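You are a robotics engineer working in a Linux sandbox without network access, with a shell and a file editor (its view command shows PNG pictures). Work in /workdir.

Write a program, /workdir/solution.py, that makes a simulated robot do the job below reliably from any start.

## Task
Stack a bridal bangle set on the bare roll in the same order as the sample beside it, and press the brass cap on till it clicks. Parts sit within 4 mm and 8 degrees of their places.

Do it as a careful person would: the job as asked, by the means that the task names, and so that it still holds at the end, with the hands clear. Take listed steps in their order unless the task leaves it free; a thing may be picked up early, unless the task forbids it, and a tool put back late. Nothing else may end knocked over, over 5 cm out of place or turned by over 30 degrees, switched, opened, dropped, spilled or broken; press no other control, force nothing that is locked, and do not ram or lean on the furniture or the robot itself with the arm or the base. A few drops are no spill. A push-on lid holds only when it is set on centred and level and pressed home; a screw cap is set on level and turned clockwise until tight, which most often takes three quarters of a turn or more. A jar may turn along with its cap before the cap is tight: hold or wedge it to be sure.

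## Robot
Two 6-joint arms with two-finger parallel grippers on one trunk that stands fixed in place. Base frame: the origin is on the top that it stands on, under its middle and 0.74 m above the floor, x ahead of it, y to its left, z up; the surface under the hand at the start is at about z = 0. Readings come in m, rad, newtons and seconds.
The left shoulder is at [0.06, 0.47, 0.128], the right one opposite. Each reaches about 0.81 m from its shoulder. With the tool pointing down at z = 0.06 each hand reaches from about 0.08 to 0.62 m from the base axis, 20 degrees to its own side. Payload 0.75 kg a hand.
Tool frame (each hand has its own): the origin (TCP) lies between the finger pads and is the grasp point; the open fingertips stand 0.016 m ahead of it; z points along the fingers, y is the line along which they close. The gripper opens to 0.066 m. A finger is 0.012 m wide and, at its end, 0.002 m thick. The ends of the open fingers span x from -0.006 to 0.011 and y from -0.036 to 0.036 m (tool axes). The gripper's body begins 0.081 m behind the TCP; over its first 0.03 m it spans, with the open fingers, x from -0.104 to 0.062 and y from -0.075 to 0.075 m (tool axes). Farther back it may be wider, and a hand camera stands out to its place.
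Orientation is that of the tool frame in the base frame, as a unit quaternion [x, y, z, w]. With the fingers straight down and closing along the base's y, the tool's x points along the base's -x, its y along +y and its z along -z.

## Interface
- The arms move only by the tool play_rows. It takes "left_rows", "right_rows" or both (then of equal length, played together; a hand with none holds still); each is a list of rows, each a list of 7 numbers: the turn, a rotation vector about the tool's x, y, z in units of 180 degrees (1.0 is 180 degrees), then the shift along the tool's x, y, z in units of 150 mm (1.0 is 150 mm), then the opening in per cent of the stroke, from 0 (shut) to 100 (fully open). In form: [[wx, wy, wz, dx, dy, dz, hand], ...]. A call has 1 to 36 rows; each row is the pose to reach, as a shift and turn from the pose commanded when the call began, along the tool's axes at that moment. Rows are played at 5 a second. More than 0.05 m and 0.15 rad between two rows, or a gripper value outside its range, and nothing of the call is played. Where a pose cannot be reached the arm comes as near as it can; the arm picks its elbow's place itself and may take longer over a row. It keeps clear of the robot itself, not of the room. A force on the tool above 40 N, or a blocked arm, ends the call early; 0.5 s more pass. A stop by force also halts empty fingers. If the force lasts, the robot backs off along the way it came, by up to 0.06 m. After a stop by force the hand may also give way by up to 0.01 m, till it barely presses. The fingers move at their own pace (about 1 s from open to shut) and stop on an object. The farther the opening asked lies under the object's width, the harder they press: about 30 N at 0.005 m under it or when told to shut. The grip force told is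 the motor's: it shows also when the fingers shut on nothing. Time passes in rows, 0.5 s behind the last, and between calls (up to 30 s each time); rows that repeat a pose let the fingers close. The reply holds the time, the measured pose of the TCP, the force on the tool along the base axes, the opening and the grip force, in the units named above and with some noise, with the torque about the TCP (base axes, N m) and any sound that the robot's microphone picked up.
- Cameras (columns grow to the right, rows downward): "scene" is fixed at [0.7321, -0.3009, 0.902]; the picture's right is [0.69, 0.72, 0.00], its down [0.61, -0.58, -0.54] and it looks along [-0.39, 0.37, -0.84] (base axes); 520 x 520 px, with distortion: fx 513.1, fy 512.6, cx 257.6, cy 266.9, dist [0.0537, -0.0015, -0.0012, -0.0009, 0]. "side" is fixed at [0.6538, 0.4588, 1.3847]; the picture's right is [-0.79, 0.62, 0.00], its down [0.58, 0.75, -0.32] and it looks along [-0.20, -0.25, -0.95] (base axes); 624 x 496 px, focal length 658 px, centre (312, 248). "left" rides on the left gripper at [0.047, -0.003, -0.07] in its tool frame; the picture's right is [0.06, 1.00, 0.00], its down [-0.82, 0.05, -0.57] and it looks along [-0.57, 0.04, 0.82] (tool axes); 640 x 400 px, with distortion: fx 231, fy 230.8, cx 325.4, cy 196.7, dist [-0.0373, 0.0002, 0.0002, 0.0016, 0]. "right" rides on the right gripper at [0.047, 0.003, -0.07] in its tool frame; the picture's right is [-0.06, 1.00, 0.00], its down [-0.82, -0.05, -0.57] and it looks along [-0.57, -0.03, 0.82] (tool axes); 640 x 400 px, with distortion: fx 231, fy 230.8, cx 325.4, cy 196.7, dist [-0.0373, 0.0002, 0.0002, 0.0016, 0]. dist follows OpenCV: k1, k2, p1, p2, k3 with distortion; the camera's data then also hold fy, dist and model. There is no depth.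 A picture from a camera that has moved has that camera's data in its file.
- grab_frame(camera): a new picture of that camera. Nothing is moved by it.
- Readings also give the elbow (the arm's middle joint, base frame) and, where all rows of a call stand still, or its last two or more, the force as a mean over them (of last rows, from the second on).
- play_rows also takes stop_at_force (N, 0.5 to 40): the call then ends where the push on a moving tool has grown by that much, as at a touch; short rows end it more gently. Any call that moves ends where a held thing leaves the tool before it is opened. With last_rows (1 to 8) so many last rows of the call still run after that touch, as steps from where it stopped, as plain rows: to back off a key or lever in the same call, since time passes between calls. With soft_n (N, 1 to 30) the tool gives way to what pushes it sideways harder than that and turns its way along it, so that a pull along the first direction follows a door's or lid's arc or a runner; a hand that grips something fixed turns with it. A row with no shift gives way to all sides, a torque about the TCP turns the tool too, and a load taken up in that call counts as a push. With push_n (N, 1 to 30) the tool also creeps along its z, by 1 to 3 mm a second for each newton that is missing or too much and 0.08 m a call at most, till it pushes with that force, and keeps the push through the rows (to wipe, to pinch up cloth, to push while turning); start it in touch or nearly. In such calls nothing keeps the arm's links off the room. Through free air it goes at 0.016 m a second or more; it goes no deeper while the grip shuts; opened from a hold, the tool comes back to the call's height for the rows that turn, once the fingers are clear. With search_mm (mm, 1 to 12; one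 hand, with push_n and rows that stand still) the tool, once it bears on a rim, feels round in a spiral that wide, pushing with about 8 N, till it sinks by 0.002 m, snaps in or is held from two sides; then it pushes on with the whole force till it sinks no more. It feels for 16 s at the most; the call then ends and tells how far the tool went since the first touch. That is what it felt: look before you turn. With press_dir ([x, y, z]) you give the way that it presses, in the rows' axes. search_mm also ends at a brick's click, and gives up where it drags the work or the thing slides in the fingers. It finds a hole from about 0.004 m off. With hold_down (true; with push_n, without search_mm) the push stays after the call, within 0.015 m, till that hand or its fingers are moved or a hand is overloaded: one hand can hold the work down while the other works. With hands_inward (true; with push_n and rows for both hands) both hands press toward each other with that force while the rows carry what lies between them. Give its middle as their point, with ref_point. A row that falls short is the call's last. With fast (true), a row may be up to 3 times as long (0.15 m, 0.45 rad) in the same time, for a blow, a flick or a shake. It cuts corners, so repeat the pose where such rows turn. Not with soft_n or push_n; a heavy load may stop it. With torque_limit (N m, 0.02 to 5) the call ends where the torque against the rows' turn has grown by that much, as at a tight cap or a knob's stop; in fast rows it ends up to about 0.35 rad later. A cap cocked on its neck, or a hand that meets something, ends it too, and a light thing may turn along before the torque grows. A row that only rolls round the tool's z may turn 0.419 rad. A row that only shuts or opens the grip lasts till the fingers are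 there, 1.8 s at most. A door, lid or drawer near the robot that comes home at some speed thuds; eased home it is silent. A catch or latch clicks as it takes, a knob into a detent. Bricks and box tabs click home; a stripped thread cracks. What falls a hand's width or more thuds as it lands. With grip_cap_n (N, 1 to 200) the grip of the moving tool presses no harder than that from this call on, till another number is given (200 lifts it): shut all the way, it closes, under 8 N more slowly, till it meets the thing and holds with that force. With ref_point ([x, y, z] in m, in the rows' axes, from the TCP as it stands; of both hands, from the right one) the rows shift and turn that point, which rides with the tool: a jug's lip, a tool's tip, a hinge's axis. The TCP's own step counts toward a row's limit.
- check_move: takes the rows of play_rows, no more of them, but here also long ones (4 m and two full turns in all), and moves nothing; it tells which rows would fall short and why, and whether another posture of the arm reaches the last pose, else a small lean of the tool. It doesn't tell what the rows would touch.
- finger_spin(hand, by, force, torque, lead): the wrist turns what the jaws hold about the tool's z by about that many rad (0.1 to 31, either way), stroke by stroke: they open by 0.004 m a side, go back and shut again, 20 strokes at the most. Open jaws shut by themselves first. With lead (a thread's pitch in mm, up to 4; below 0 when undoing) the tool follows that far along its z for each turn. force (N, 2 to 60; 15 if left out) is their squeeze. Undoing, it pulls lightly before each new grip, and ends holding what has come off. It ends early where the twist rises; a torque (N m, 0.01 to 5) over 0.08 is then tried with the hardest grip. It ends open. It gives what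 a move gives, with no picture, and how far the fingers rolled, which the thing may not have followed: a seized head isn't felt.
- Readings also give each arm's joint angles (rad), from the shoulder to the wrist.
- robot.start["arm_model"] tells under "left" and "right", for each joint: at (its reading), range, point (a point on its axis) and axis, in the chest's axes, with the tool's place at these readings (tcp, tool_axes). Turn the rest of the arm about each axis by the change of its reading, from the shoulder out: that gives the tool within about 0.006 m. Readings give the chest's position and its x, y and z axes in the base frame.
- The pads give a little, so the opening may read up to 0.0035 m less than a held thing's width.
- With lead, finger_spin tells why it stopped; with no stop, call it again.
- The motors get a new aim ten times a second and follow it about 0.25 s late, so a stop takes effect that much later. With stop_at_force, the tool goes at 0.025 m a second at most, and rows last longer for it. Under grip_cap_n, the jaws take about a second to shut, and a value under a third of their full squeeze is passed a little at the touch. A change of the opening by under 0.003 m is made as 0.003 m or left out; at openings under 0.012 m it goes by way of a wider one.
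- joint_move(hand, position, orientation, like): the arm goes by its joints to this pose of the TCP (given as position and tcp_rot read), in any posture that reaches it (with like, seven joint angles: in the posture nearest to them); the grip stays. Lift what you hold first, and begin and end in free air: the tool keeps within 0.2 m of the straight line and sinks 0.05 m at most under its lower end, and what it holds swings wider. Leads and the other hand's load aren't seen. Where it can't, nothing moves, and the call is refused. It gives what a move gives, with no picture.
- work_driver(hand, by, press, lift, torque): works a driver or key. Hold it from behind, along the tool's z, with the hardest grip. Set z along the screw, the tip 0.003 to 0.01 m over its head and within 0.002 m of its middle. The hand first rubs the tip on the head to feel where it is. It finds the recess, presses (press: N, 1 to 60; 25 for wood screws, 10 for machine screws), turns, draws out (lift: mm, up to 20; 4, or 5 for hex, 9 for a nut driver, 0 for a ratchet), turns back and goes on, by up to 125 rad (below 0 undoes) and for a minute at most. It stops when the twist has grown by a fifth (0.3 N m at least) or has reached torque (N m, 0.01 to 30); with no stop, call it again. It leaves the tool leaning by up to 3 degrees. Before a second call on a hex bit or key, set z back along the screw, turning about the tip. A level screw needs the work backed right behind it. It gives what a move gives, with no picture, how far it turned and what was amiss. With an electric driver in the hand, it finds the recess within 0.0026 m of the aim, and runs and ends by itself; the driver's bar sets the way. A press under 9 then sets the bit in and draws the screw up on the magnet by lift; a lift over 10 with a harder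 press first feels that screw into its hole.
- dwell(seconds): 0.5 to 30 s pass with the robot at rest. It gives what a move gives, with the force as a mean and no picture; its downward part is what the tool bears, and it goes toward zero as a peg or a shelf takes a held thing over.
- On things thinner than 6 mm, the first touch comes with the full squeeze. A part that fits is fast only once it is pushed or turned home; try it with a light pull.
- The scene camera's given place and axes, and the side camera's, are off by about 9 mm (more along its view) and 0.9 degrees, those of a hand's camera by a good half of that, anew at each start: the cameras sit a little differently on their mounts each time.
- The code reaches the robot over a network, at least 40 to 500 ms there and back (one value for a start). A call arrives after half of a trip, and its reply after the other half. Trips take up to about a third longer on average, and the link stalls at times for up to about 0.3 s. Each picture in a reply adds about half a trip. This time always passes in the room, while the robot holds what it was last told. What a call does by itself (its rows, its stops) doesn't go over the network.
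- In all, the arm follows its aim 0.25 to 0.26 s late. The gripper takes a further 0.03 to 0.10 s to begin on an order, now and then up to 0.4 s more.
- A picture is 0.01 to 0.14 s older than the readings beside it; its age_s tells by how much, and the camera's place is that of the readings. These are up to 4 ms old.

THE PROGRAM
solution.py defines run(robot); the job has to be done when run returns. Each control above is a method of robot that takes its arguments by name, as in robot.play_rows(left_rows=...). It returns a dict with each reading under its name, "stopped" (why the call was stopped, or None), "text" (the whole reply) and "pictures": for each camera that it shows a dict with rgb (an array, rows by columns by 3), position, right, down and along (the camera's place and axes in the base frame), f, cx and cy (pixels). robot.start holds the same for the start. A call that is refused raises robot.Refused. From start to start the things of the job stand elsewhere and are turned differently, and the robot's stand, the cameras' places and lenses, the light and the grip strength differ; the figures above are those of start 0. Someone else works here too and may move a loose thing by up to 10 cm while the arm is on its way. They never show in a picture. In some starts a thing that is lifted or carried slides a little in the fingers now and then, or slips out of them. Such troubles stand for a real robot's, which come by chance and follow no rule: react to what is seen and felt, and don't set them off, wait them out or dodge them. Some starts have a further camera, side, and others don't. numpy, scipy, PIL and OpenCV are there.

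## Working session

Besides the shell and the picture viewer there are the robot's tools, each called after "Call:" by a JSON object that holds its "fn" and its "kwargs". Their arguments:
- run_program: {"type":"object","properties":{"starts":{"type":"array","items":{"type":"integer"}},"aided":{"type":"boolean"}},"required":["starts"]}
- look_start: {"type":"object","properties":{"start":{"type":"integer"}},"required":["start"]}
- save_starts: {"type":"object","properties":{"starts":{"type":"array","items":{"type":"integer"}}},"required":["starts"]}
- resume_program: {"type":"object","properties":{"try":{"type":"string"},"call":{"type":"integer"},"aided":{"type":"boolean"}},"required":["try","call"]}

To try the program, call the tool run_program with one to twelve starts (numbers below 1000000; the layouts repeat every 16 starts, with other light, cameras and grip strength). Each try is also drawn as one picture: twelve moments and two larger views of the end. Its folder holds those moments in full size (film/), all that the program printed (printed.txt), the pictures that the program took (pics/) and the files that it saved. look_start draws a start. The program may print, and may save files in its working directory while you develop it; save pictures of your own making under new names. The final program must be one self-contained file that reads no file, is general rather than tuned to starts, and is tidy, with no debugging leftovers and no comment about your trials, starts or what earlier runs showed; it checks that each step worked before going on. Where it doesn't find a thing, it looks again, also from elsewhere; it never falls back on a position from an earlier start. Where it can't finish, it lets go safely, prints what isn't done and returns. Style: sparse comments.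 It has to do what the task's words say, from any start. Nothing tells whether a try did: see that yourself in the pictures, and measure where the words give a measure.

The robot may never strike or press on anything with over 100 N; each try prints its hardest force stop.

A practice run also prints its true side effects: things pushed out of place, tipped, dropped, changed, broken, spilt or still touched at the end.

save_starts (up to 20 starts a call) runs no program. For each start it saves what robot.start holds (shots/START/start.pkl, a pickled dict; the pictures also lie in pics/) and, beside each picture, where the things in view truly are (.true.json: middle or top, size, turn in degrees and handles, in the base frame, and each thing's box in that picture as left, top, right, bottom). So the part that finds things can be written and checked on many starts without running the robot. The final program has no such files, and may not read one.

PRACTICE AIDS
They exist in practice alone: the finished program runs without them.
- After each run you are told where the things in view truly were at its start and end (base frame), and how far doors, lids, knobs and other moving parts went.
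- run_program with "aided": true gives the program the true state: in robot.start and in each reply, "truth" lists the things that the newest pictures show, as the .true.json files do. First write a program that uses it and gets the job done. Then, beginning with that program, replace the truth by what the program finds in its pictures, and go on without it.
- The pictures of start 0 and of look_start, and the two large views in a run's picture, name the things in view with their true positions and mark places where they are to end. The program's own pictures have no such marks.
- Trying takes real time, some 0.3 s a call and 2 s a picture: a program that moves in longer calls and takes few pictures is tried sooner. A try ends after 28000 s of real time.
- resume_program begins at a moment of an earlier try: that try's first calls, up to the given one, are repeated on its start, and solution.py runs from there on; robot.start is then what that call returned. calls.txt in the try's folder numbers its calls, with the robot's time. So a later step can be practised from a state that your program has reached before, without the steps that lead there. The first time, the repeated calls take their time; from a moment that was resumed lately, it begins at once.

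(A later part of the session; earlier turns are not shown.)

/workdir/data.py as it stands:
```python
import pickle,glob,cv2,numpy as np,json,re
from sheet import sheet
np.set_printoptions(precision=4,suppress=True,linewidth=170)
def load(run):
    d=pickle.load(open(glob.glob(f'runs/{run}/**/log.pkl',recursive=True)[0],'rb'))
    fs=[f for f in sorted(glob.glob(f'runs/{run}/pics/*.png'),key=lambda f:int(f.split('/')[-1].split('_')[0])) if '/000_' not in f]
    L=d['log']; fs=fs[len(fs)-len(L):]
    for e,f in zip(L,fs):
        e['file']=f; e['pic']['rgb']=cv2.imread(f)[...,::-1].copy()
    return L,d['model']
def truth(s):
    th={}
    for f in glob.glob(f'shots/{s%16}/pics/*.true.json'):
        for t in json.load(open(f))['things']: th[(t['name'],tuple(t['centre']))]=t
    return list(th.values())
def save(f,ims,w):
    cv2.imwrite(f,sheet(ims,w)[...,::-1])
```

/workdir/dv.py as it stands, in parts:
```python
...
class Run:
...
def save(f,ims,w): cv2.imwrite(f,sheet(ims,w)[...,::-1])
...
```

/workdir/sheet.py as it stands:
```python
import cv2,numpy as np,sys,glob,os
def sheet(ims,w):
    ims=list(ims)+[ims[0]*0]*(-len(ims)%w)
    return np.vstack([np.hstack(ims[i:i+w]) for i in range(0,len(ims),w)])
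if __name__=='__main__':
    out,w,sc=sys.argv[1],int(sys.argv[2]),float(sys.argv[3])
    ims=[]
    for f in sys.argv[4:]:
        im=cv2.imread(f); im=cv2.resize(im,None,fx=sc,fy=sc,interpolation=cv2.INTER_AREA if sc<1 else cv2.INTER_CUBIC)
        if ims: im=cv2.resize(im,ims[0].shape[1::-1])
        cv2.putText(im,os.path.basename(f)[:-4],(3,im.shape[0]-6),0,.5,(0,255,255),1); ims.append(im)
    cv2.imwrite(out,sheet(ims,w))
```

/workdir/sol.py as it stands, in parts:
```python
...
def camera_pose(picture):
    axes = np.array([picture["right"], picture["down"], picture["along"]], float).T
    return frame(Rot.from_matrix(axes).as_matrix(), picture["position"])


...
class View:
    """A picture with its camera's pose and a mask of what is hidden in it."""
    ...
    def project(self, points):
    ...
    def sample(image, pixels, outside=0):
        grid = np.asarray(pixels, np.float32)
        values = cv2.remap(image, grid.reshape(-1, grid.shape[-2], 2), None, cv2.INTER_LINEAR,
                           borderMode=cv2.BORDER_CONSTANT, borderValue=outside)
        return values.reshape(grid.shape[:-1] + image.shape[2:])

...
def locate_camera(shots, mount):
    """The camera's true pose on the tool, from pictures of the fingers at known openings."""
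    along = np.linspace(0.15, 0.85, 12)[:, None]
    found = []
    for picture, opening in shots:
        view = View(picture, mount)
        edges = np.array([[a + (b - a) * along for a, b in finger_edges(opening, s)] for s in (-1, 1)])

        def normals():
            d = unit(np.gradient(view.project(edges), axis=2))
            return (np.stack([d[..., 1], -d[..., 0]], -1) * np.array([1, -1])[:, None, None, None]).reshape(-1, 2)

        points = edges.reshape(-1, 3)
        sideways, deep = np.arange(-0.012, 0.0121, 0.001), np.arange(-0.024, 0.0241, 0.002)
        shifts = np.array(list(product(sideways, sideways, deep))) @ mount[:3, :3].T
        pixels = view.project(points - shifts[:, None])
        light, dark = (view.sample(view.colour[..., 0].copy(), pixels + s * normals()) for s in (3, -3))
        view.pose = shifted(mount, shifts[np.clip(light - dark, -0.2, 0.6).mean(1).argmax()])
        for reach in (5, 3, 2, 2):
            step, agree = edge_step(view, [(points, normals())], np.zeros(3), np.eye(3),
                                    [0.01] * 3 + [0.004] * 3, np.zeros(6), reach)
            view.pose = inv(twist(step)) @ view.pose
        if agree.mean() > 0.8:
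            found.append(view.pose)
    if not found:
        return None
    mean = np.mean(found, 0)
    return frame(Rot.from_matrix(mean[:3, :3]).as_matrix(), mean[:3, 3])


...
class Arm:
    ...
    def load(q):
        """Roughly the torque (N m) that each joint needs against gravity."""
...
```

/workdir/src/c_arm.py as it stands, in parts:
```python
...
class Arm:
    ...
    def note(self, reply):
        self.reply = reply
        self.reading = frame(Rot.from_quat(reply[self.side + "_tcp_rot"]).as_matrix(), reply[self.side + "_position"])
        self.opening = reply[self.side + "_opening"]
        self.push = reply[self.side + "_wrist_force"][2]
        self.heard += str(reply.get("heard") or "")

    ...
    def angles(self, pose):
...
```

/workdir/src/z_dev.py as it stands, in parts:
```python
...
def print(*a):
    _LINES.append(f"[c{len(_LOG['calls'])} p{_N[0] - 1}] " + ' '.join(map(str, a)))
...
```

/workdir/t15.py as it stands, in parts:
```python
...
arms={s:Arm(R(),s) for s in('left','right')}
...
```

Call:
{"fn": "run_program", "kwargs": {"starts": [0,5,6,7], "aided": true}}

```text
start 0: the program ran to its end; ended at 939 s after 376 calls; force stops 0; side effects: none; picture: runs/010_start0/film.png
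truly, at the start (base frame, m): bare bangle roll middle [0.335, 0.148, 0.078], turned 90.0 degrees; beaded gold bangle middle [0.279, 0.018, 0.015], turned 90.0 degrees; red bangle middle [0.532, 0.494, 0.013], turned 98.0 degrees; carved white bangle middle [0.497, -0.181, 0.014], turned 125.0 degrees; red bangle middle [0.377, 0.278, 0.013], turned 90.0 degrees; green bangle middle [0.354, 0.003, 0.013], turned 175.0 degrees; studded black bangle middle [0.496, 0.273, 0.014], turned 3.0 degrees; studded black bangle middle [0.279, -0.08, 0.014], turned 90.0 degrees; green bangle middle [0.377, 0.376, 0.013], turned 90.0 degrees; red bangle middle [0.377, -0.08, 0.013], turned 90.0 degrees; carved white bangle middle [0.377, 0.493, 0.014], turned -61.0 degrees; red bangle middle [0.459, -0.069, 0.013], turned -164.0 degrees; beaded gold bangle middle [0.515, 0.385, 0.015], turned -13.0 degrees; brass roll cap middle [0.45, 0.185, 0.021], turned -95.0 degrees; sample bangle set middle [0.26, 0.308, 0.085], turned 90.0 degrees; blue bangle middle [0.377, -0.178, 0.013], turned 90.0 degrees
truly, at the end (base frame, m): bare bangle roll middle [0.335, 0.147, 0.078], turned 90.0 degrees; beaded gold bangle middle [0.335, 0.148, 0.128], turned 95.0 degrees; red bangle middle [0.334, 0.147, 0.039], turned 46.0 degrees; carved white bangle middle [0.334, 0.147, 0.109], turned 67.0 degrees; red bangle middle [0.336, 0.148, 0.057], turned 72.0 degrees; green bangle middle [0.335, 0.147, 0.065], turned 160.0 degrees; studded black bangle middle [0.335, 0.147, 0.083], turned 12.0 degrees; studded black bangle middle [0.335, 0.147, 0.073], turned 109.0 degrees; green bangle middle [0.334, 0.148, 0.092], turned 33.0 degrees; red bangle middle [0.334, 0.147, 0.1], turned 90.0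 degrees; carved white bangle middle [0.335, 0.147, 0.048], turned -117.0 degrees; red bangle middle [0.335, 0.148, 0.118], turned -150.0 degrees; beaded gold bangle middle [0.335, 0.148, 0.029], turned -49.0 degrees; brass roll cap middle [0.335, 0.147, 0.15], turned -120.0 degrees; sample bangle set middle [0.26, 0.308, 0.085], turned 90.0 degrees; boxed cuff middle [0.235, -0.595, 0.034], turned 180.0 degrees
[c375 p134] Done: the bangles match the sample, and the cap clicked home.
[c376 p134] real 809 cpu 54

start 5: the program ran to its end; ended at 787 s after 334 calls; force stops 0; side effects: none; picture: runs/010_start5/film.png
truly, at the start (base frame, m): bare bangle roll middle [0.315, 0.108, 0.078], turned 90.0 degrees; beaded gold bangle middle [0.238, -0.055, 0.015], turned -115.0 degrees; red bangle middle [0.506, 0.421, 0.013], turned -33.0 degrees; carved white bangle middle [0.504, -0.209, 0.014], turned 111.0 degrees; red bangle middle [0.357, 0.238, 0.013], turned 90.0 degrees; green bangle middle [0.357, -0.022, 0.013], turned 90.0 degrees; studded black bangle middle [0.482, 0.204, 0.014], turned 162.0 degrees; studded black bangle middle [0.252, -0.174, 0.014], turned 107.0 degrees; green bangle middle [0.362, 0.365, 0.013], turned 86.0 degrees; red bangle middle [0.357, -0.12, 0.013], turned 90.0 degrees; carved white bangle middle [0.344, 0.455, 0.014], turned -135.0 degrees; red bangle middle [0.441, -0.106, 0.013], turned -75.0 degrees; beaded gold bangle middle [0.486, 0.316, 0.015], turned 56.0 degrees; brass roll cap middle [0.506, 0.091, 0.021], turned 17.0 degrees; sample bangle set middle [0.24, 0.269, 0.085], turned 90.0 degrees; purple work board middle [0.345, 0.108, 0.005], turned 90.0 degrees
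truly, at the end (base frame, m): bare bangle roll middle [0.315, 0.108, 0.078], turned 90.0 degrees; beaded gold bangle middle [0.316, 0.107, 0.128], turned -99.0 degrees; red bangle middle [0.316, 0.108, 0.039], turned -78.0 degrees; carved white bangle middle [0.315, 0.107, 0.109], turned -180.0 degrees; red bangle middle [0.315, 0.107, 0.057], turned 73.0 degrees; green bangle middle [0.315, 0.107, 0.065], turned 94.0 degrees; studded black bangle middle [0.316, 0.107, 0.073], turned 140.0 degrees; studded black bangle middle [0.315, 0.107, 0.083], turned 149.0 degrees; green bangle middle [0.314, 0.108, 0.092], turned 49.0 degrees; red bangle middle [0.316, 0.108, 0.1], turned 87.0 degrees; carved white bangle middle [0.316, 0.108, 0.048], turned -176.0 degrees; red bangle middle [0.315, 0.107, 0.118], turned -87.0 degrees; beaded gold bangle middle [0.315, 0.107, 0.029], turned 21.0 degrees; brass roll cap middle [0.315, 0.108, 0.15], turned 5.0 degrees; boxed cuff middle [0.235, -0.545, 0.034], turned 180.0 degrees; sample bangle set middle [0.24, 0.268, 0.085], turned 90.0 degrees
[c333 p115] Done: the bangles match the sample, and the cap clicked home.
[c334 p115] real 757 cpu 43

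start 6: the program ran to its end; ended at 829 s after 353 calls; force stops 0; side effects: none; picture: runs/010_start6/film.png
truly, at the start (base frame, m): bare bangle roll middle [0.322, 0.071, 0.078], turned 74.0 degrees; beaded gold bangle middle [0.272, -0.033, 0.015], turned 81.0 degrees; red bangle middle [0.475, 0.465, 0.013], turned -78.0 degrees; carved white bangle middle [0.455, -0.359, 0.014], turned 54.0 degrees; red bangle middle [0.366, 0.176, 0.013], turned -4.0 degrees; green bangle middle [0.361, -0.072, 0.013], turned 88.0 degrees; studded black bangle middle [0.51, 0.152, 0.014], turned -82.0 degrees; studded black bangle middle [0.259, -0.166, 0.014], turned 88.0 degrees; green bangle middle [0.375, 0.286, 0.013], turned 88.0 degrees; red bangle middle [0.357, -0.17, 0.013], turned 88.0 degrees; carved white bangle middle [0.366, 0.382, 0.014], turned -99.0 degrees; red bangle middle [0.455, -0.174, 0.013], turned 88.0 degrees; beaded gold bangle middle [0.497, 0.308, 0.015], turned -64.0 degrees; brass roll cap middle [0.459, 0.054, 0.021], turned -92.0 degrees; sample bangle set middle [0.256, 0.223, 0.085], turned 88.0 degrees; purple work board middle [0.354, 0.059, 0.005], turned 88.0 degrees
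truly, at the end (base frame, m): bare bangle roll middle [0.322, 0.071, 0.078], turned 73.0 degrees; beaded gold bangle middle [0.322, 0.07, 0.128], turned 22.0 degrees; red bangle middle [0.321, 0.071, 0.039], turned -133.0 degrees; carved white bangle middle [0.322, 0.072, 0.109], turned 102.0 degrees; red bangle middle [0.321, 0.071, 0.057], turned -17.0 degrees; green bangle middle [0.321, 0.072, 0.092], turned 99.0 degrees; studded black bangle middle [0.322, 0.072, 0.074], turned -104.0 degrees; studded black bangle middle [0.322, 0.071, 0.084], turned 103.0 degrees; green bangle middle [0.322, 0.071, 0.065], turned 27.0 degrees; red bangle middle [0.321, 0.071, 0.118], turned 106.0 degrees; carved white bangle middle [0.321, 0.07, 0.048], turned -139.0 degrees; red bangle middle [0.32, 0.071, 0.1], turned 115.0 degrees; beaded gold bangle middle [0.321, 0.07, 0.029], turned -102.0 degrees; brass roll cap middle [0.322, 0.071, 0.15], turned -103.0 degrees; boxed cuff middle [0.235, -0.645, 0.034], turned 180.0 degrees; blue bangle middle [0.353, -0.268, 0.013], turned 88.0 degrees
[c211 p75] Trying again: the green bangle is not where it was.
[c352 p122] Done: the bangles match the sample, and the cap clicked home.
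[c353 p122] real 735 cpu 46

start 7: the program ran to its end; ended at 1038 s after 464 calls; force stops 0; side effects: none; picture: runs/010_start7/film.png
truly, at the start (base frame, m): bare bangle roll middle [0.321, -0.028, 0.078], turned -42.0 degrees; beaded gold bangle middle [0.264, -0.143, 0.015], turned 94.0 degrees; red bangle middle [0.505, 0.289, 0.01], turned 99.0 degrees; carved white bangle middle [0.531, -0.322, 0.014], turned 19.0 degrees; red bangle middle [0.394, 0.115, 0.013], turned -33.0 degrees; green bangle middle [0.362, -0.136, 0.013], turned 94.0 degrees; studded black bangle middle [0.5, 0.141, 0.014], turned -174.0 degrees; studded black bangle middle [0.271, -0.241, 0.014], turned 94.0 degrees; green bangle middle [0.359, 0.257, 0.013], turned -177.0 degrees; red bangle middle [0.368, -0.234, 0.013], turned 94.0 degrees; carved white bangle middle [0.355, 0.407, 0.014], turned 151.0 degrees; red bangle middle [0.466, -0.228, 0.013], turned 94.0 degrees; beaded gold bangle middle [0.435, 0.227, 0.015], turned 94.0 degrees; brass roll cap middle [0.516, 0.032, 0.019], turned 71.0 degrees; sample bangle set middle [0.226, 0.145, 0.085], turned 94.0 degrees; pink bangle middle [0.46, -0.13, 0.013], turned 94.0 degrees
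truly, at the end (base frame, m): bare bangle roll middle [0.322, -0.028, 0.078], turned -42.0 degrees; beaded gold bangle middle [0.322, -0.029, 0.128], turned 130.0 degrees; red bangle middle [0.321, -0.03, 0.057], turned 47.0 degrees; carved white bangle middle [0.323, -0.028, 0.048], turned 62.0 degrees; red bangle middle [0.322, -0.029, 0.039], turned -48.0 degrees; green bangle middle [0.321, -0.028, 0.092], turned 106.0 degrees; studded black bangle middle [0.321, -0.029, 0.073], turned 161.0 degrees; studded black bangle middle [0.321, -0.028, 0.083], turned 117.0 degrees; green bangle middle [0.322, -0.029, 0.065], turned 157.0 degrees; red bangle middle [0.322, -0.029, 0.118], turned 116.0 degrees; carved white bangle middle [0.322, -0.03, 0.109], turned 101.0 degrees; red bangle middle [0.321, -0.029, 0.1], turned 135.0 degrees; beaded gold bangle middle [0.32, -0.029, 0.029], turned 67.0 degrees; brass roll cap middle [0.322, -0.028, 0.15], turned 66.0 degrees; blue bangle middle [0.375, -0.332, 0.013], turned 94.0 degrees; boxed cuff middle [0.235, -0.645, 0.034], turned 180.0 degrees
[c373 p142] Trying again: the brass cap could not be centred over the roll.
[c427 p165] Trying again: the brass cap is not where it was.
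[c463 p175] Done: the bangles match the sample, and the cap clicked home.
[c464 p175] real 865 cpu 58
```

View /workdir/runs/010_start0/film.png

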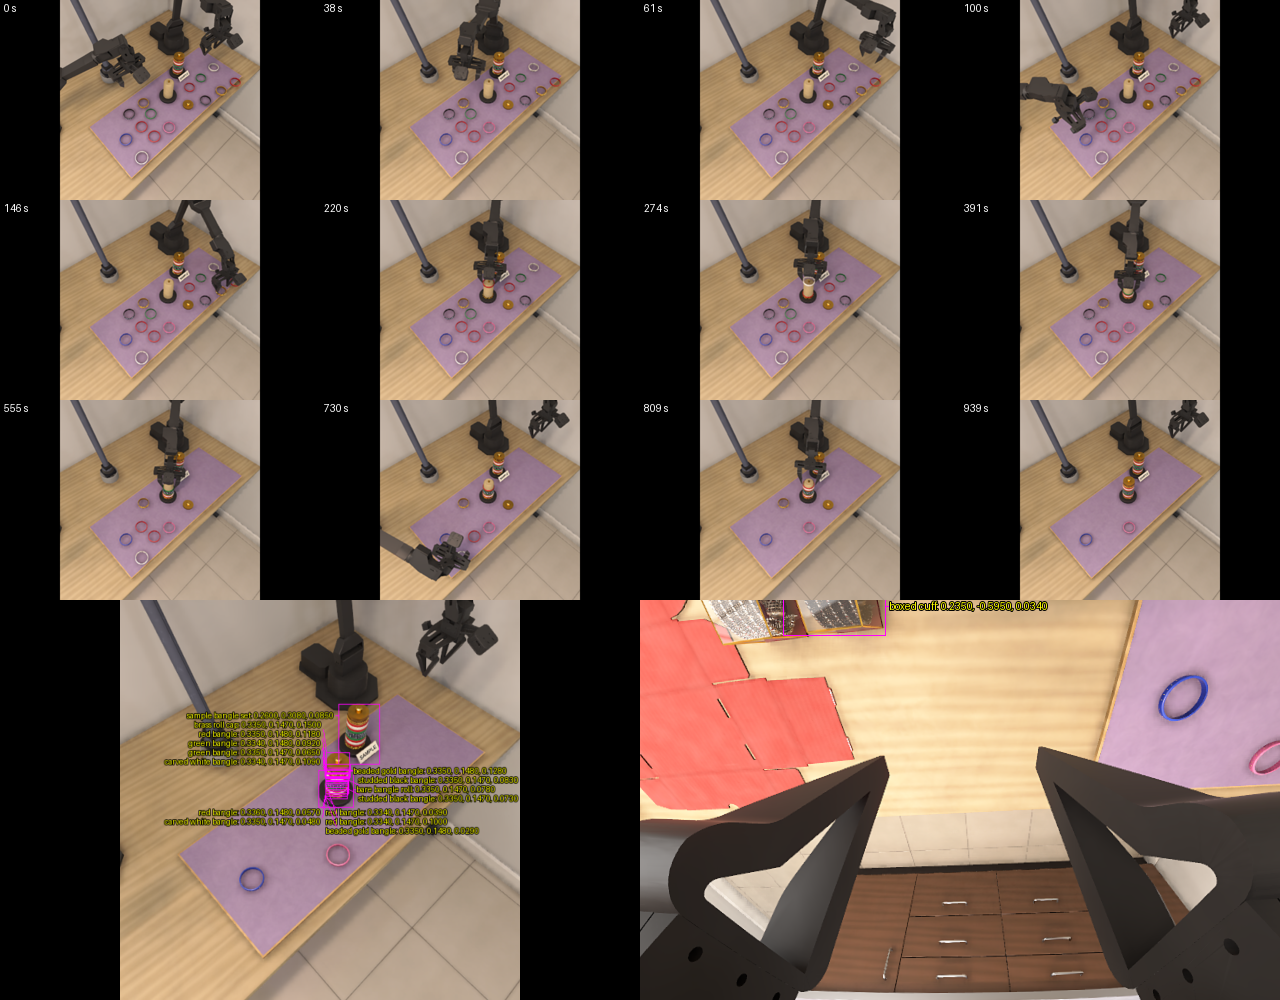

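```bash
cd /workdir && cat > st.py <<'EOF'
import sys,re,glob,numpy as np
for f in sorted(glob.glob(f'runs/{sys.argv[1]}*/dev.txt')):
    print('==',f)
    for l in open(f):
        l=re.sub(r' +',' ',l.strip()); w=l.split()
        if len(w)<3: continue
        nums=[float(x) for x in re.findall(r'-?\d+\.?\d*',l.split('] ',1)[-1])]
        t=w[2]; show=False
        if t in('roll','sight','held'):
            d=nums[1:4] if t=='held' else nums[:3]
            show=nums[-2]<(.68 if t=='roll' else .75) or np.linalg.norm(d)>(2.5 if t=='held' else 5) or (t=='held' and np.linalg.norm(nums[4:7])>4)
        elif t in('stack','sample'): show=nums[-1]>3.8 or 'UNEX' in l
        elif t=='down': show=nums[-1]>11 or np.abs(nums[:3]).max()>2.5
        elif t=='gripped': show=nums[-1]>11 or np.abs(nums[2:5]).max()>2
        elif t=='entered': show=nums[-1]>11 or np.abs(nums[:2]).max()>2.5
        elif t=='plan': show=nums[3]>1.5
        elif t=='press': show='snap' in l or nums[0]>30
        elif t[0]=='{': show=l.count(':')>1
        elif t in('stand','Done:','real'): show=False
        else: show='heard: snap' not in l
        if show: print(l[:200])
EOF
python3 st.py 010; grep -h "press" runs/010_start[05]/dev.txt
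```

```text
== runs/010_start0/dev.txt
[c53 p23] {'black': 3, 'white': 6} [ 0.4953 -0.177 0.0136] <carved white bangle err [-1.7 4. -0.4] tilt 0>
[c146 p54] new black Fit(centre=array([ 0.5066, -0.1919, 0.0066]), axis=array([-0.0233, 0.0536, 0.9983]), quality=np.float64(0.8828828828828829), seen=1.0) <carved white bangle err [ 9.6 -10.9 -7.4] t
[c158 p59] held green 0.0585 [-0.2323 0.1471 0.0198] [ 0.127 0.456 -0.0323] 0.68 0.86
[c172 p62] gripped 0.0585 30.3 [-0.9016 -2.7578 0.0542] 7.4
[c180 p66] held black 0.0585 [ 0.0263 -0.017 0.0214] [-0.0873 0.3574 0.0275] 0.68 0.86
[c195 p70] held black 0.0591 [ 0.8457 -0.056 -0.8143] [-0.2104 -5.4489 0.0515] 0.96 0.85
[c201 p73] held black 0.0591 [ 0.0783 0.1084 -0.0706] [ 0.3373 0.2346 -0.0521] 0.74 0.85
[c222 p80] held green 0.0588 [-0.1306 0.081 -0.1596] [ 0.2034 0.7606 -0.0487] 0.66 0.87
[c231 p82] new black Fit(centre=array([ 0.4938, -0.1755, 0.0141]), axis=array([0.0099, 0.0277, 0.9996]), quality=np.float64(0.8740157480314961), seen=1.0) <carved white bangle err [-3.2 5.5 0.1] tilt 
[c254 p90] new pink Fit(centre=array([ 0.4872, 0.0139, -0.0051]), axis=array([-0.1036, 0.0229, 0.9944]), quality=np.float64(0.808695652173913), seen=1.0) <red bangle err [ 28.2 82.9 -18.1] tilt 0>
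[c256 p91] new black Fit(centre=array([ 0.5089, -0.1931, -0.0016]), axis=array([-0.0252, 0.0005, 0.9997]), quality=np.float64(0.7669902912621359), seen=1.0) <carved white bangle err [ 11.9 -12.1 -15.6
[c256 p91] new pink Fit(centre=array([0.4721, 0.0201, 0.0114]), axis=array([ 0.0744, -0.0769, 0.9943]), quality=np.float64(0.8163265306122449), seen=0.7716535433070866) <red bangle err [13.1 89.1 -1.6
[c258 p92] new black Fit(centre=array([ 0.4926, -0.1711, 0.0181]), axis=array([-0.033 , -0.0178, 0.9993]), quality=np.float64(0.8091603053435115), seen=1.0) <carved white bangle err [-4.4 9.9 4.1] til
[c268 p97] new black Fit(centre=array([0.3392, 0.1381, 0.0261]), axis=array([-0.0155, -0.0928, 0.9956]), quality=np.float64(0.7039473684210527), seen=1.0) <green bangle err [ 4.2 -8.9 -38.9] tilt 0>
[c275 p100] new black Fit(centre=array([0.3463, 0.182 , 0.0013]), axis=array([-0.2047, 0.104 , 0.9733]), quality=np.float64(0.780952380952381), seen=0.9292035398230089) <studded black bangle err [ 10.
[c290 p107] sight white [ 1.351 -3.8055 -7.8071] [ 0.4939 -0.1749 0.0103] [0.027 0.0568 0.998 ] 0.83 0.67
[c304 p113] held white 0.058 [-0.0226 0.0979 -0.9948] [-0.0584 -0.7956 0.056 ] 0.7 0.86
[c316 p116] gripped 0.0585 29.9 [-2.4821 -1.5807 0.2184] 7.4
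[c361 p131] held cap 0.0165 [ 0.3324 -0.1152 -0.322 ] [ 0.0013 -5.9036 -0.0003] 0.92 0.72
[c369 p133] press 8 [-0.3373 0.3694 1.7696] [1.0, -1.6, 19.3] snap
== runs/010_start5/dev.txt
[c144 p54] new black Fit(centre=array([ 0.5211, -0.2205, 0.0048]), axis=array([-0.0326, 0.0405, 0.9986]), quality=np.float64(0.9345794392523364), seen=1.0) <carved white bangle err [ 17.1 -11.5 -9.2] 
[c156 p59] held green 0.0586 [-0.0147 0.0172 -0.1159] [-0.0006 0.3739 0. ] 0.73 0.84
[c212 p76] gripped 0.0578 32.5 [-0.1747 -0.8763 -0.9177] 12.6
[c220 p80] held green 0.0578 [-0.0434 -0.0012 -0.0769] [-0.0255 0.3168 0.0056] 0.74 0.83
[c229 p82] new white Fit(centre=array([ 0.5052, -0.2027, 0.015 ]), axis=array([ 0.0037, -0.0127, 0.9999]), quality=np.float64(0.9017857142857143), seen=0.9256198347107438) <carved white bangle err [1.
[c327 p114] press 14 [0.2098 0.5496 0.6263] [1.4, -1.3, 18.9] snap
== runs/010_start6/dev.txt
[c53 p23] {'cap': 10, 'gold': 1} [0.4639 0.0558 0.0134] <brass roll cap err [ 4.9 1.8 -7.6] tilt 0>
[c55 p23] NOTE play_rows None ['the left upper arm leant on something, up to 18 N']
[c57 p24] NOTE play_rows None ['the left upper arm leant on something, up to 9 N']
[c158 p59] held green 0.0588 [-0.0272 0.0594 -0.2354] [ 0.4706 0.5167 -0.1134] 0.69 0.88
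[c211 p75] sight green [0. 0. 0.] [ 0.3665 -0.071 0.0131] [0. 0. 1.] 0.0 1.0
[c211 p75] Trying again: the green bangle is not where it was.
[c214 p76] new green Fit(centre=array([ 0.2875, -0.1076, 0.0129]), axis=array([ 0.0011, -0.0088, 1. ]), quality=np.float64(0.8692307692307693), seen=0.9219858156028369) <green bangle err [ 5.5 -0.6 -0
[c256 p92] held red 0.0579 [-0.2408 -0.1495 -0.4128] [ 1.2209 -1.4384 -0.5188] 0.74 0.84
[c346 p121] press 14 [-0.0585 0.083 0.383 ] [-1.1, 0.7, 14.9] snap
== runs/010_start7/dev.txt
[c59 p25] sample right [0.2162 0.1427 0.1383] 0.85 gorewhregrblblgrrewhrego 3.86
[c183 p68] held black 0.059 [ 0.0428 -0.0042 -0.0459] [ 0.0527 0.1174 -0.0132] 0.73 0.85
[c203 p75] held black 0.0585 [-0.0393 0.0936 0.0378] [ 0.2456 0.0861 -0.0598] 0.72 0.84
[c222 p82] held green 0.0587 [ 0.0593 0.0137 -0.1284] [-0.0029 0.2934 0.0003] 0.7 0.85
[c241 p89] held red 0.0583 [ 0.0663 0.0058 -0.1796] [ 0.003 0.3147 -0.0013] 0.74 0.87
[c319 p115] roll [-1.4252 4.8296 0.6722] [ 0.3177 -0.0251 0.1383] 0.51 0.42
[c327 p119] roll [ 1.2292 -2.6308 0.3933] [ 0.3204 -0.0325 0.138 ] 0.52 0.4
[c335 p123] roll [-1.1264 4.6993 0.8235] [ 0.318 -0.0252 0.1384] 0.55 0.44
[c343 p127] roll [-1.2343 4.8724 0.8108] [ 0.3179 -0.025 0.1384] 0.5 0.43
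[c351 p131] roll [-1.0847 4.7761 0.7495] [ 0.3181 -0.0251 0.1383] 0.51 0.44
[c359 p135] roll [ 1.1197 -2.8524 -0.2644] [ 0.3203 -0.0327 0.1373] 0.5 0.39
[c367 p139] roll [-1.4478 1.9945 -0.6498] [ 0.3177 -0.0279 0.1369] 0.54 0.43
[c373 p142] Trying again: the brass cap could not be centred over the roll.
[c379 p143] new white Fit(centre=array([0.4202, 0.0175, 0.0391]), axis=array([-0.0271, 0.134 , 0.9906]), quality=np.float64(0.7218543046357616), seen=1.0) <brass roll cap err [-3.8 7.5 18.1] tilt 0>
[c389 p147] new cap Fit(centre=array([0.4251, 0.0028, 0.0126]), axis=array([ 0.0699, -0.1182, 0.9905]), quality=np.float64(1.0), seen=1.0) <brass roll cap err [ 1.1 -7.2 -8.4] tilt 0>
[c393 p149] new red Fit(centre=array([ 0.3181, -0.0308, 0.0203]), axis=array([ 0.1852, -0.1607, 0.9695]), quality=np.float64(0.708029197080292), seen=1.0) <studded black bangle err [ -1.9 -2.8 -52.7] 
[c397 p151] new gold Fit(centre=array([ 0.3196, -0.0258, 0.0333]), axis=array([ 0.0169, -0.1257, 0.9919]), quality=np.float64(0.7747747747747747), seen=1.0) <green bangle err [ -1.4 1.2 -58.7] tilt 0>
[c418 p161] new cap Fit(centre=array([ 0.4203, -0.0132, 0.0356]), axis=array([-0.0665, 0.1078, 0.9919]), quality=np.float64(0.7558139534883721), seen=1.0) <brass roll cap err [ -3.7 -23.2 14.6] tilt 0
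[c427 p165] sight cap [-1.3221 5.9541 8.9701] [ 0.4189 -0.0072 0.0446] [0.0057 0.295 0.9555] 0.16 0.97
[c427 p165] Trying again: the brass cap is not where it was.
[c432 p167] new cap Fit(centre=array([0.4222, 0.0073, 0.0146]), axis=array([ 0.1132, -0.0486, 0.9924]), quality=np.float64(1.0), seen=1.0) <brass roll cap err [-1.8 -2.7 -6.4] tilt 0>
[c449 p173] roll [ 1.1415 -2.0563 -0.2224] [ 0.3206 -0.0321 0.1376] 0.63 0.37
[c457 p174] press 14 [-1.6618 1.1636 -1.0622] [-5.1, 9.3, 10.7] snap
[c368 p133] press 0 [0.0684 0.0739 2.8911] [-1.6, -1.3, 15.8] 
[c369 p133] press 8 [-0.3373  0.3694  1.7696] [1.0, -1.6, 19.3] snap
[c325 p114] press 0 [0.557  0.0633 2.3168] [0.6, -0.4, 12.0] 
[c326 p114] press 8 [0.5224 0.2391 1.9363] [0.9, -1.0, 15.2] 
[c327 p114] press 14 [0.2098 0.5496 0.6263] [1.4, -1.3, 18.9] snap
```

```bash
cd /workdir && python3 - <<'EOF'
from t15 import *
r=Run('010_start6')
for i in range(52,60):
    n,k,a=r.log['calls'][i]
    if n!='grab_frame':
        A=arms['left']; A.note(a); print(i+1,n,a['left_position'],A.angles(A.reading),a['left_elbow'],a['left_wrist_force'])
for d in sorted(glob.glob('runs/010*')):
    r=Run(d[5:])
    for s in('left','right'):
        e=np.array([a[s+'_elbow'] for n,k,a in r.log['calls'] if n!='grab_frame']); print(d,s,e[np.argsort(e[:,0])[:2]].ravel())
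EOF
python3 dv.py 010_start7 3 1.5 170,0,490,280 111 112 115 119 173 174; cp v/o.png v/a.png;  python3 dv.py 010_start0 3 1.5 170,0,490,280 125 126 127 132 133 134; python3 sheet.py v/o.png 1 1 v/a.png v/o.png;  python3 sheet.py v/b.png 3 1 shots/{6,2,9}/pics/000_scene.png
```

```text
54 play_rows [0.3433, 0.4728, 0.2608] [ 0.001  -1.6193  1.5298  0.0121  1.6641  0.0481] [0.045, 0.47, 0.434] [-1.1, -0.4, 0.0]
55 play_rows [0.1913, 0.2952, 0.1355] [-1.0422 -2.1322  2.3843  0.167   0.8566 -0.2906] [-0.0221, 0.6111, 0.3869] [4.3, 2.5, 3.1]
57 play_rows [0.3377, 0.4711, 0.2608] [-0.005  -1.6401  1.5493  0.012   1.6614  0.0421] [0.0391, 0.47, 0.4329] [-5.5, -0.1, -5.0]
58 play_rows [0.3384, 0.4711, 0.2623] [-0.005  -1.6387  1.543   0.012   1.6643  0.0421] [0.0391, 0.47, 0.4329] [-3.7, -0.7, -2.1]
60 play_rows [0.3387, 0.4714, 0.2625] [-0.0039 -1.6377  1.5413  0.012   1.6649  0.0412] [0.0399, 0.4699, 0.4331] [-2.0, 0.2, -1.0]
runs/010_start0 left [-0.1498  0.583   0.319  -0.0171  0.5349  0.4168]
runs/010_start0 right [-0.018  -0.5349  0.4171 -0.018  -0.5349  0.4171]
runs/010_start5 left [-0.073   0.6471  0.3389 -0.018   0.535   0.4161]
runs/010_start5 right [-0.0191 -0.5329  0.4168 -0.0171 -0.5351  0.4171]
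runs/010_start6 left [-0.0221  0.6111  0.3869 -0.018   0.5339  0.4171]
runs/010_start6 right [-0.019  -0.5339  0.416  -0.018  -0.5349  0.4169]
runs/010_start7 left [-0.021   0.5351  0.4161 -0.019   0.533   0.417 ]
runs/010_start7 right [-0.0218 -0.533   0.4159 -0.0209 -0.533   0.416 ]
```

View /workdir/v/o.png

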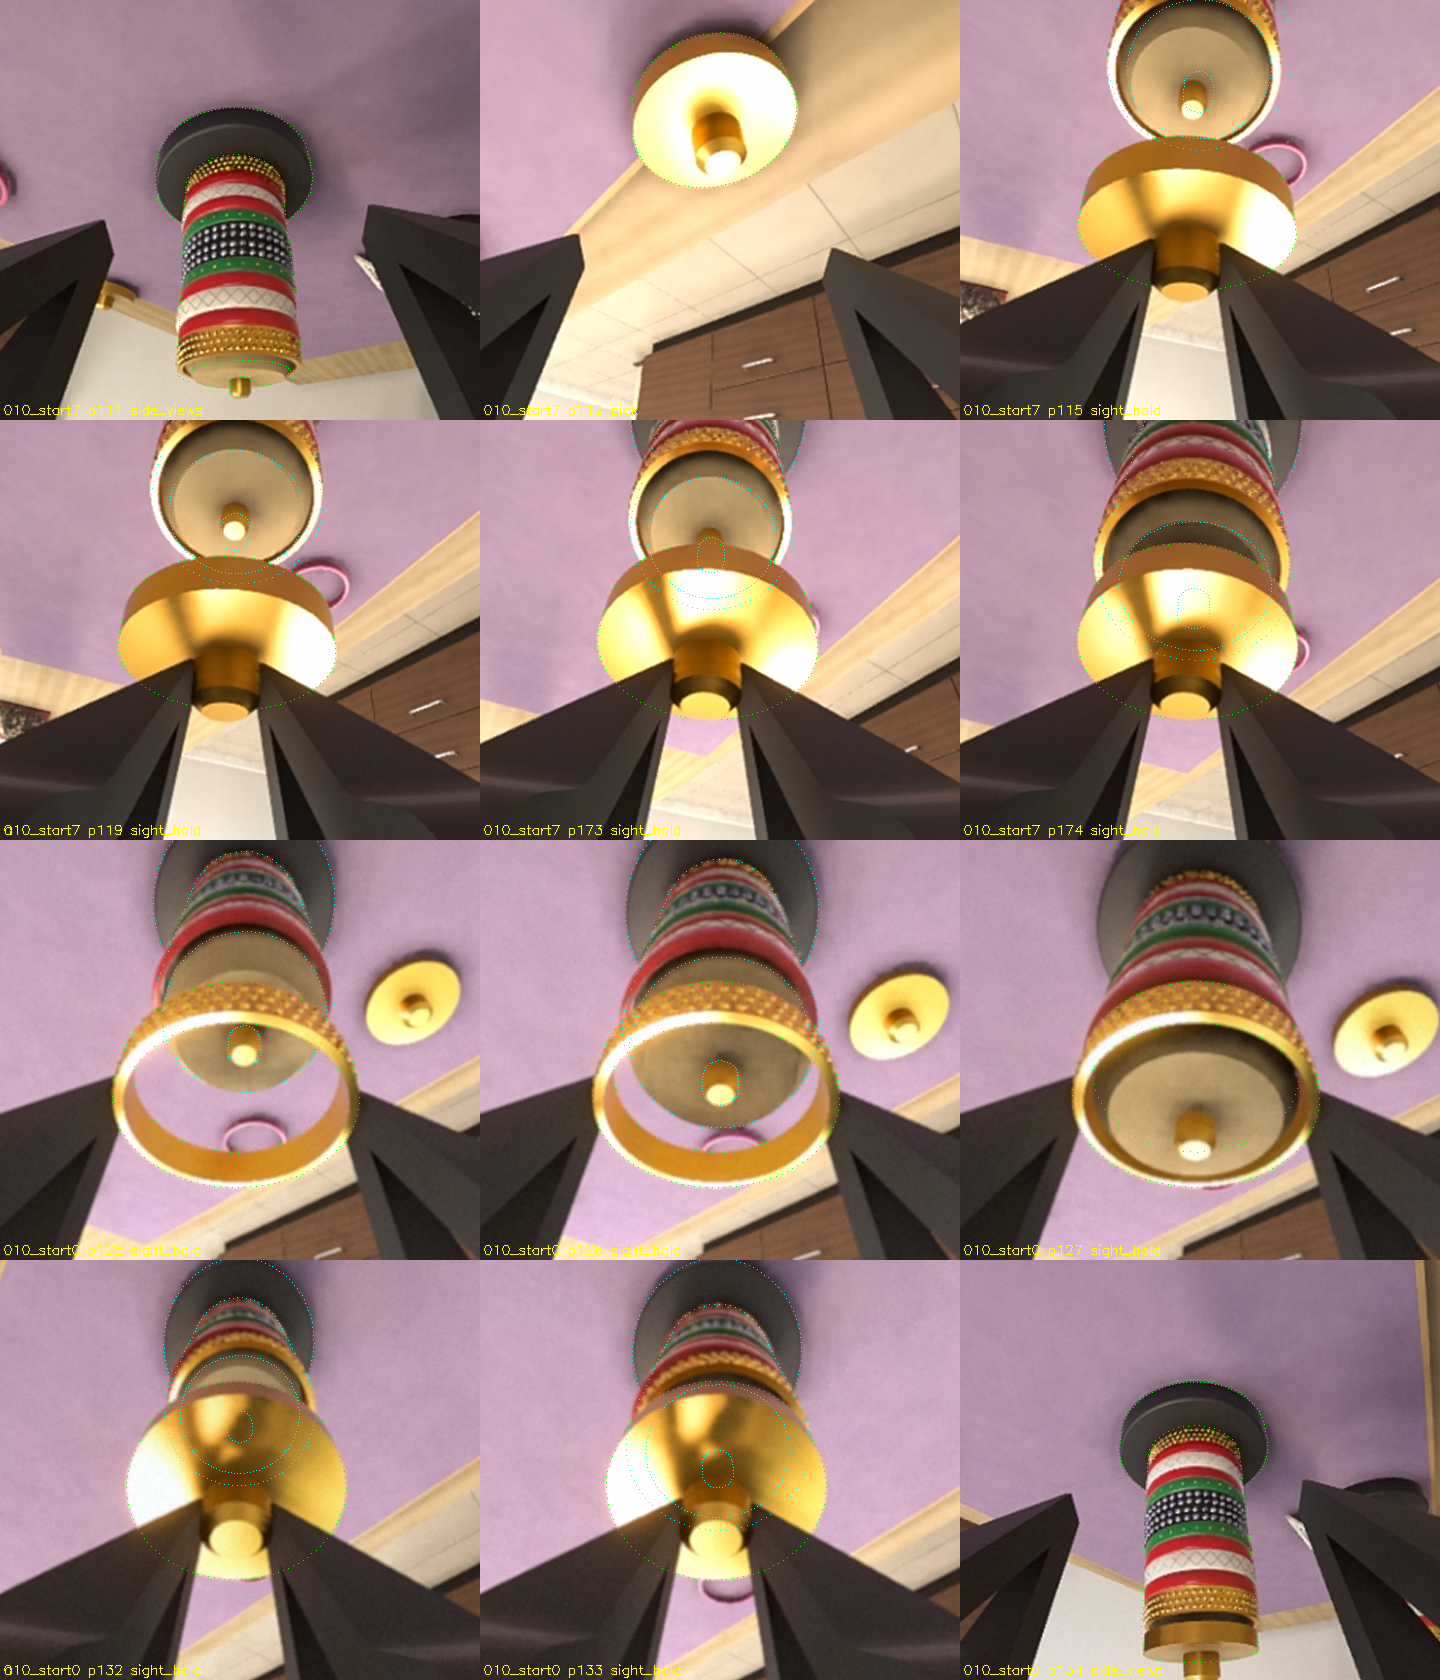

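View /workdir/v/b.png

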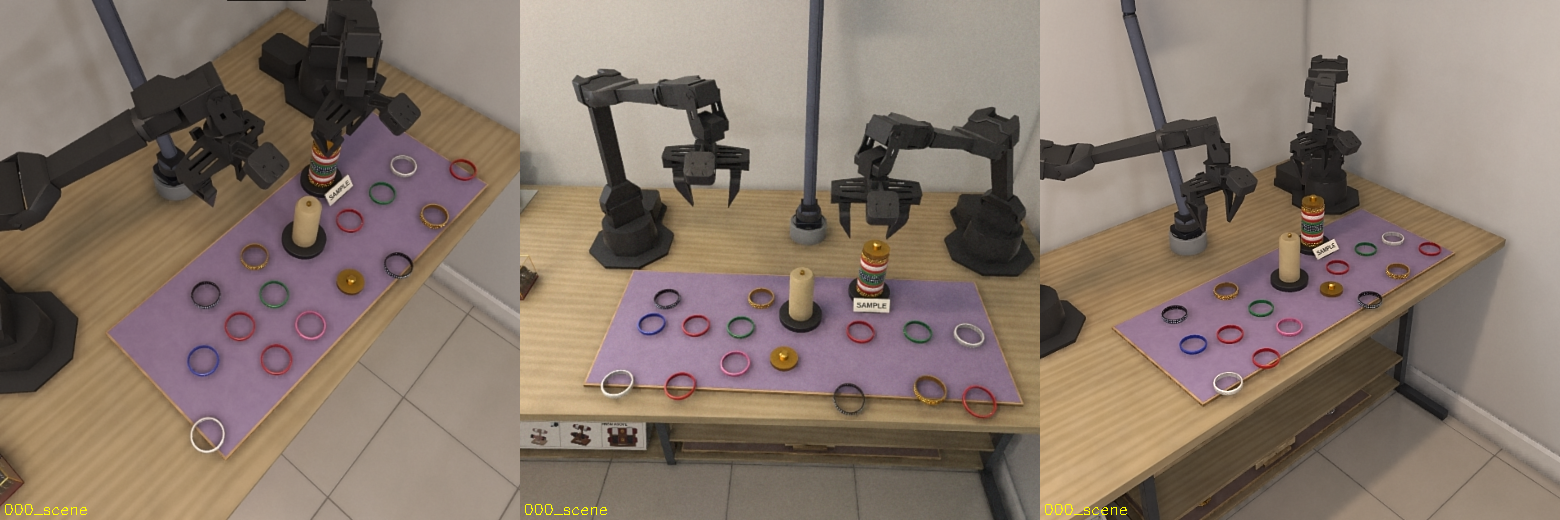

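```bash
cd /workdir && python3 - <<'EOF'
from dv import *
from sol import *
import data,json
ims=[]
for s in range(16):
    print(s,[(t['name'],t['centre']) for t in data.truth(s) if 'bangle' not in t['name'] and 'cap' not in t['name']], max(t['centre'][1] for t in data.truth(s)))
    best=None
    for k in (s,96+s,112+s):
        try: st=pickle.load(open(f'shots/{k}/start.pkl','rb'))
        except Exception: continue
        for c in('scene','side'):
            if c not in st['pictures']: continue
            p=st['pictures'][c]; v=View(p,camera_pose(p))
            g=np.stack([*np.meshgrid(np.arange(-.3,.65,.003),np.arange(.3,.95,.003),indexing='ij')],-1); g=np.concatenate([g,0*g[...,:1]],-1)
            im=v.sample(np.ascontiguousarray(p['rgb']),v.project(g))
            if best is None or (im>0).mean()>(best>0).mean(): best=im
    for y in(.6,.7,.8): best[::4,int((y-.3)/.003)]=(255,0,0)
    for x in(-.2,-.1): best[int((x+.3)/.003),::4]=(255,0,0)
    cv2.putText(best,str(s),(3,300),0,.6,(255,255,0),2); ims.append(best)
save('v/o.png',ims,8)
EOF
```

```text
0 [] 0.494
1 [('purple work board', [0.349, 0.039, 0.005])] 0.461
2 [('purple work board', [0.35, -0.024, 0.005])] 0.335
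3 [('purple work board', [0.34, 0.118, 0.005])] 0.529
4 [] 0.418
5 [('purple work board', [0.345, 0.108, 0.005])] 0.455
6 [('purple work board', [0.354, 0.059, 0.005])] 0.465
7 [] 0.407
8 [] 0.386
9 [] 0.449
10 [('purple work board', [0.349, 0.146, 0.005])] 0.539
11 [] 0.489
12 [] 0.419
13 [] 0.482
14 [('purple work board', [0.347, 0.083, 0.005])] 0.438
15 [] 0.429
```

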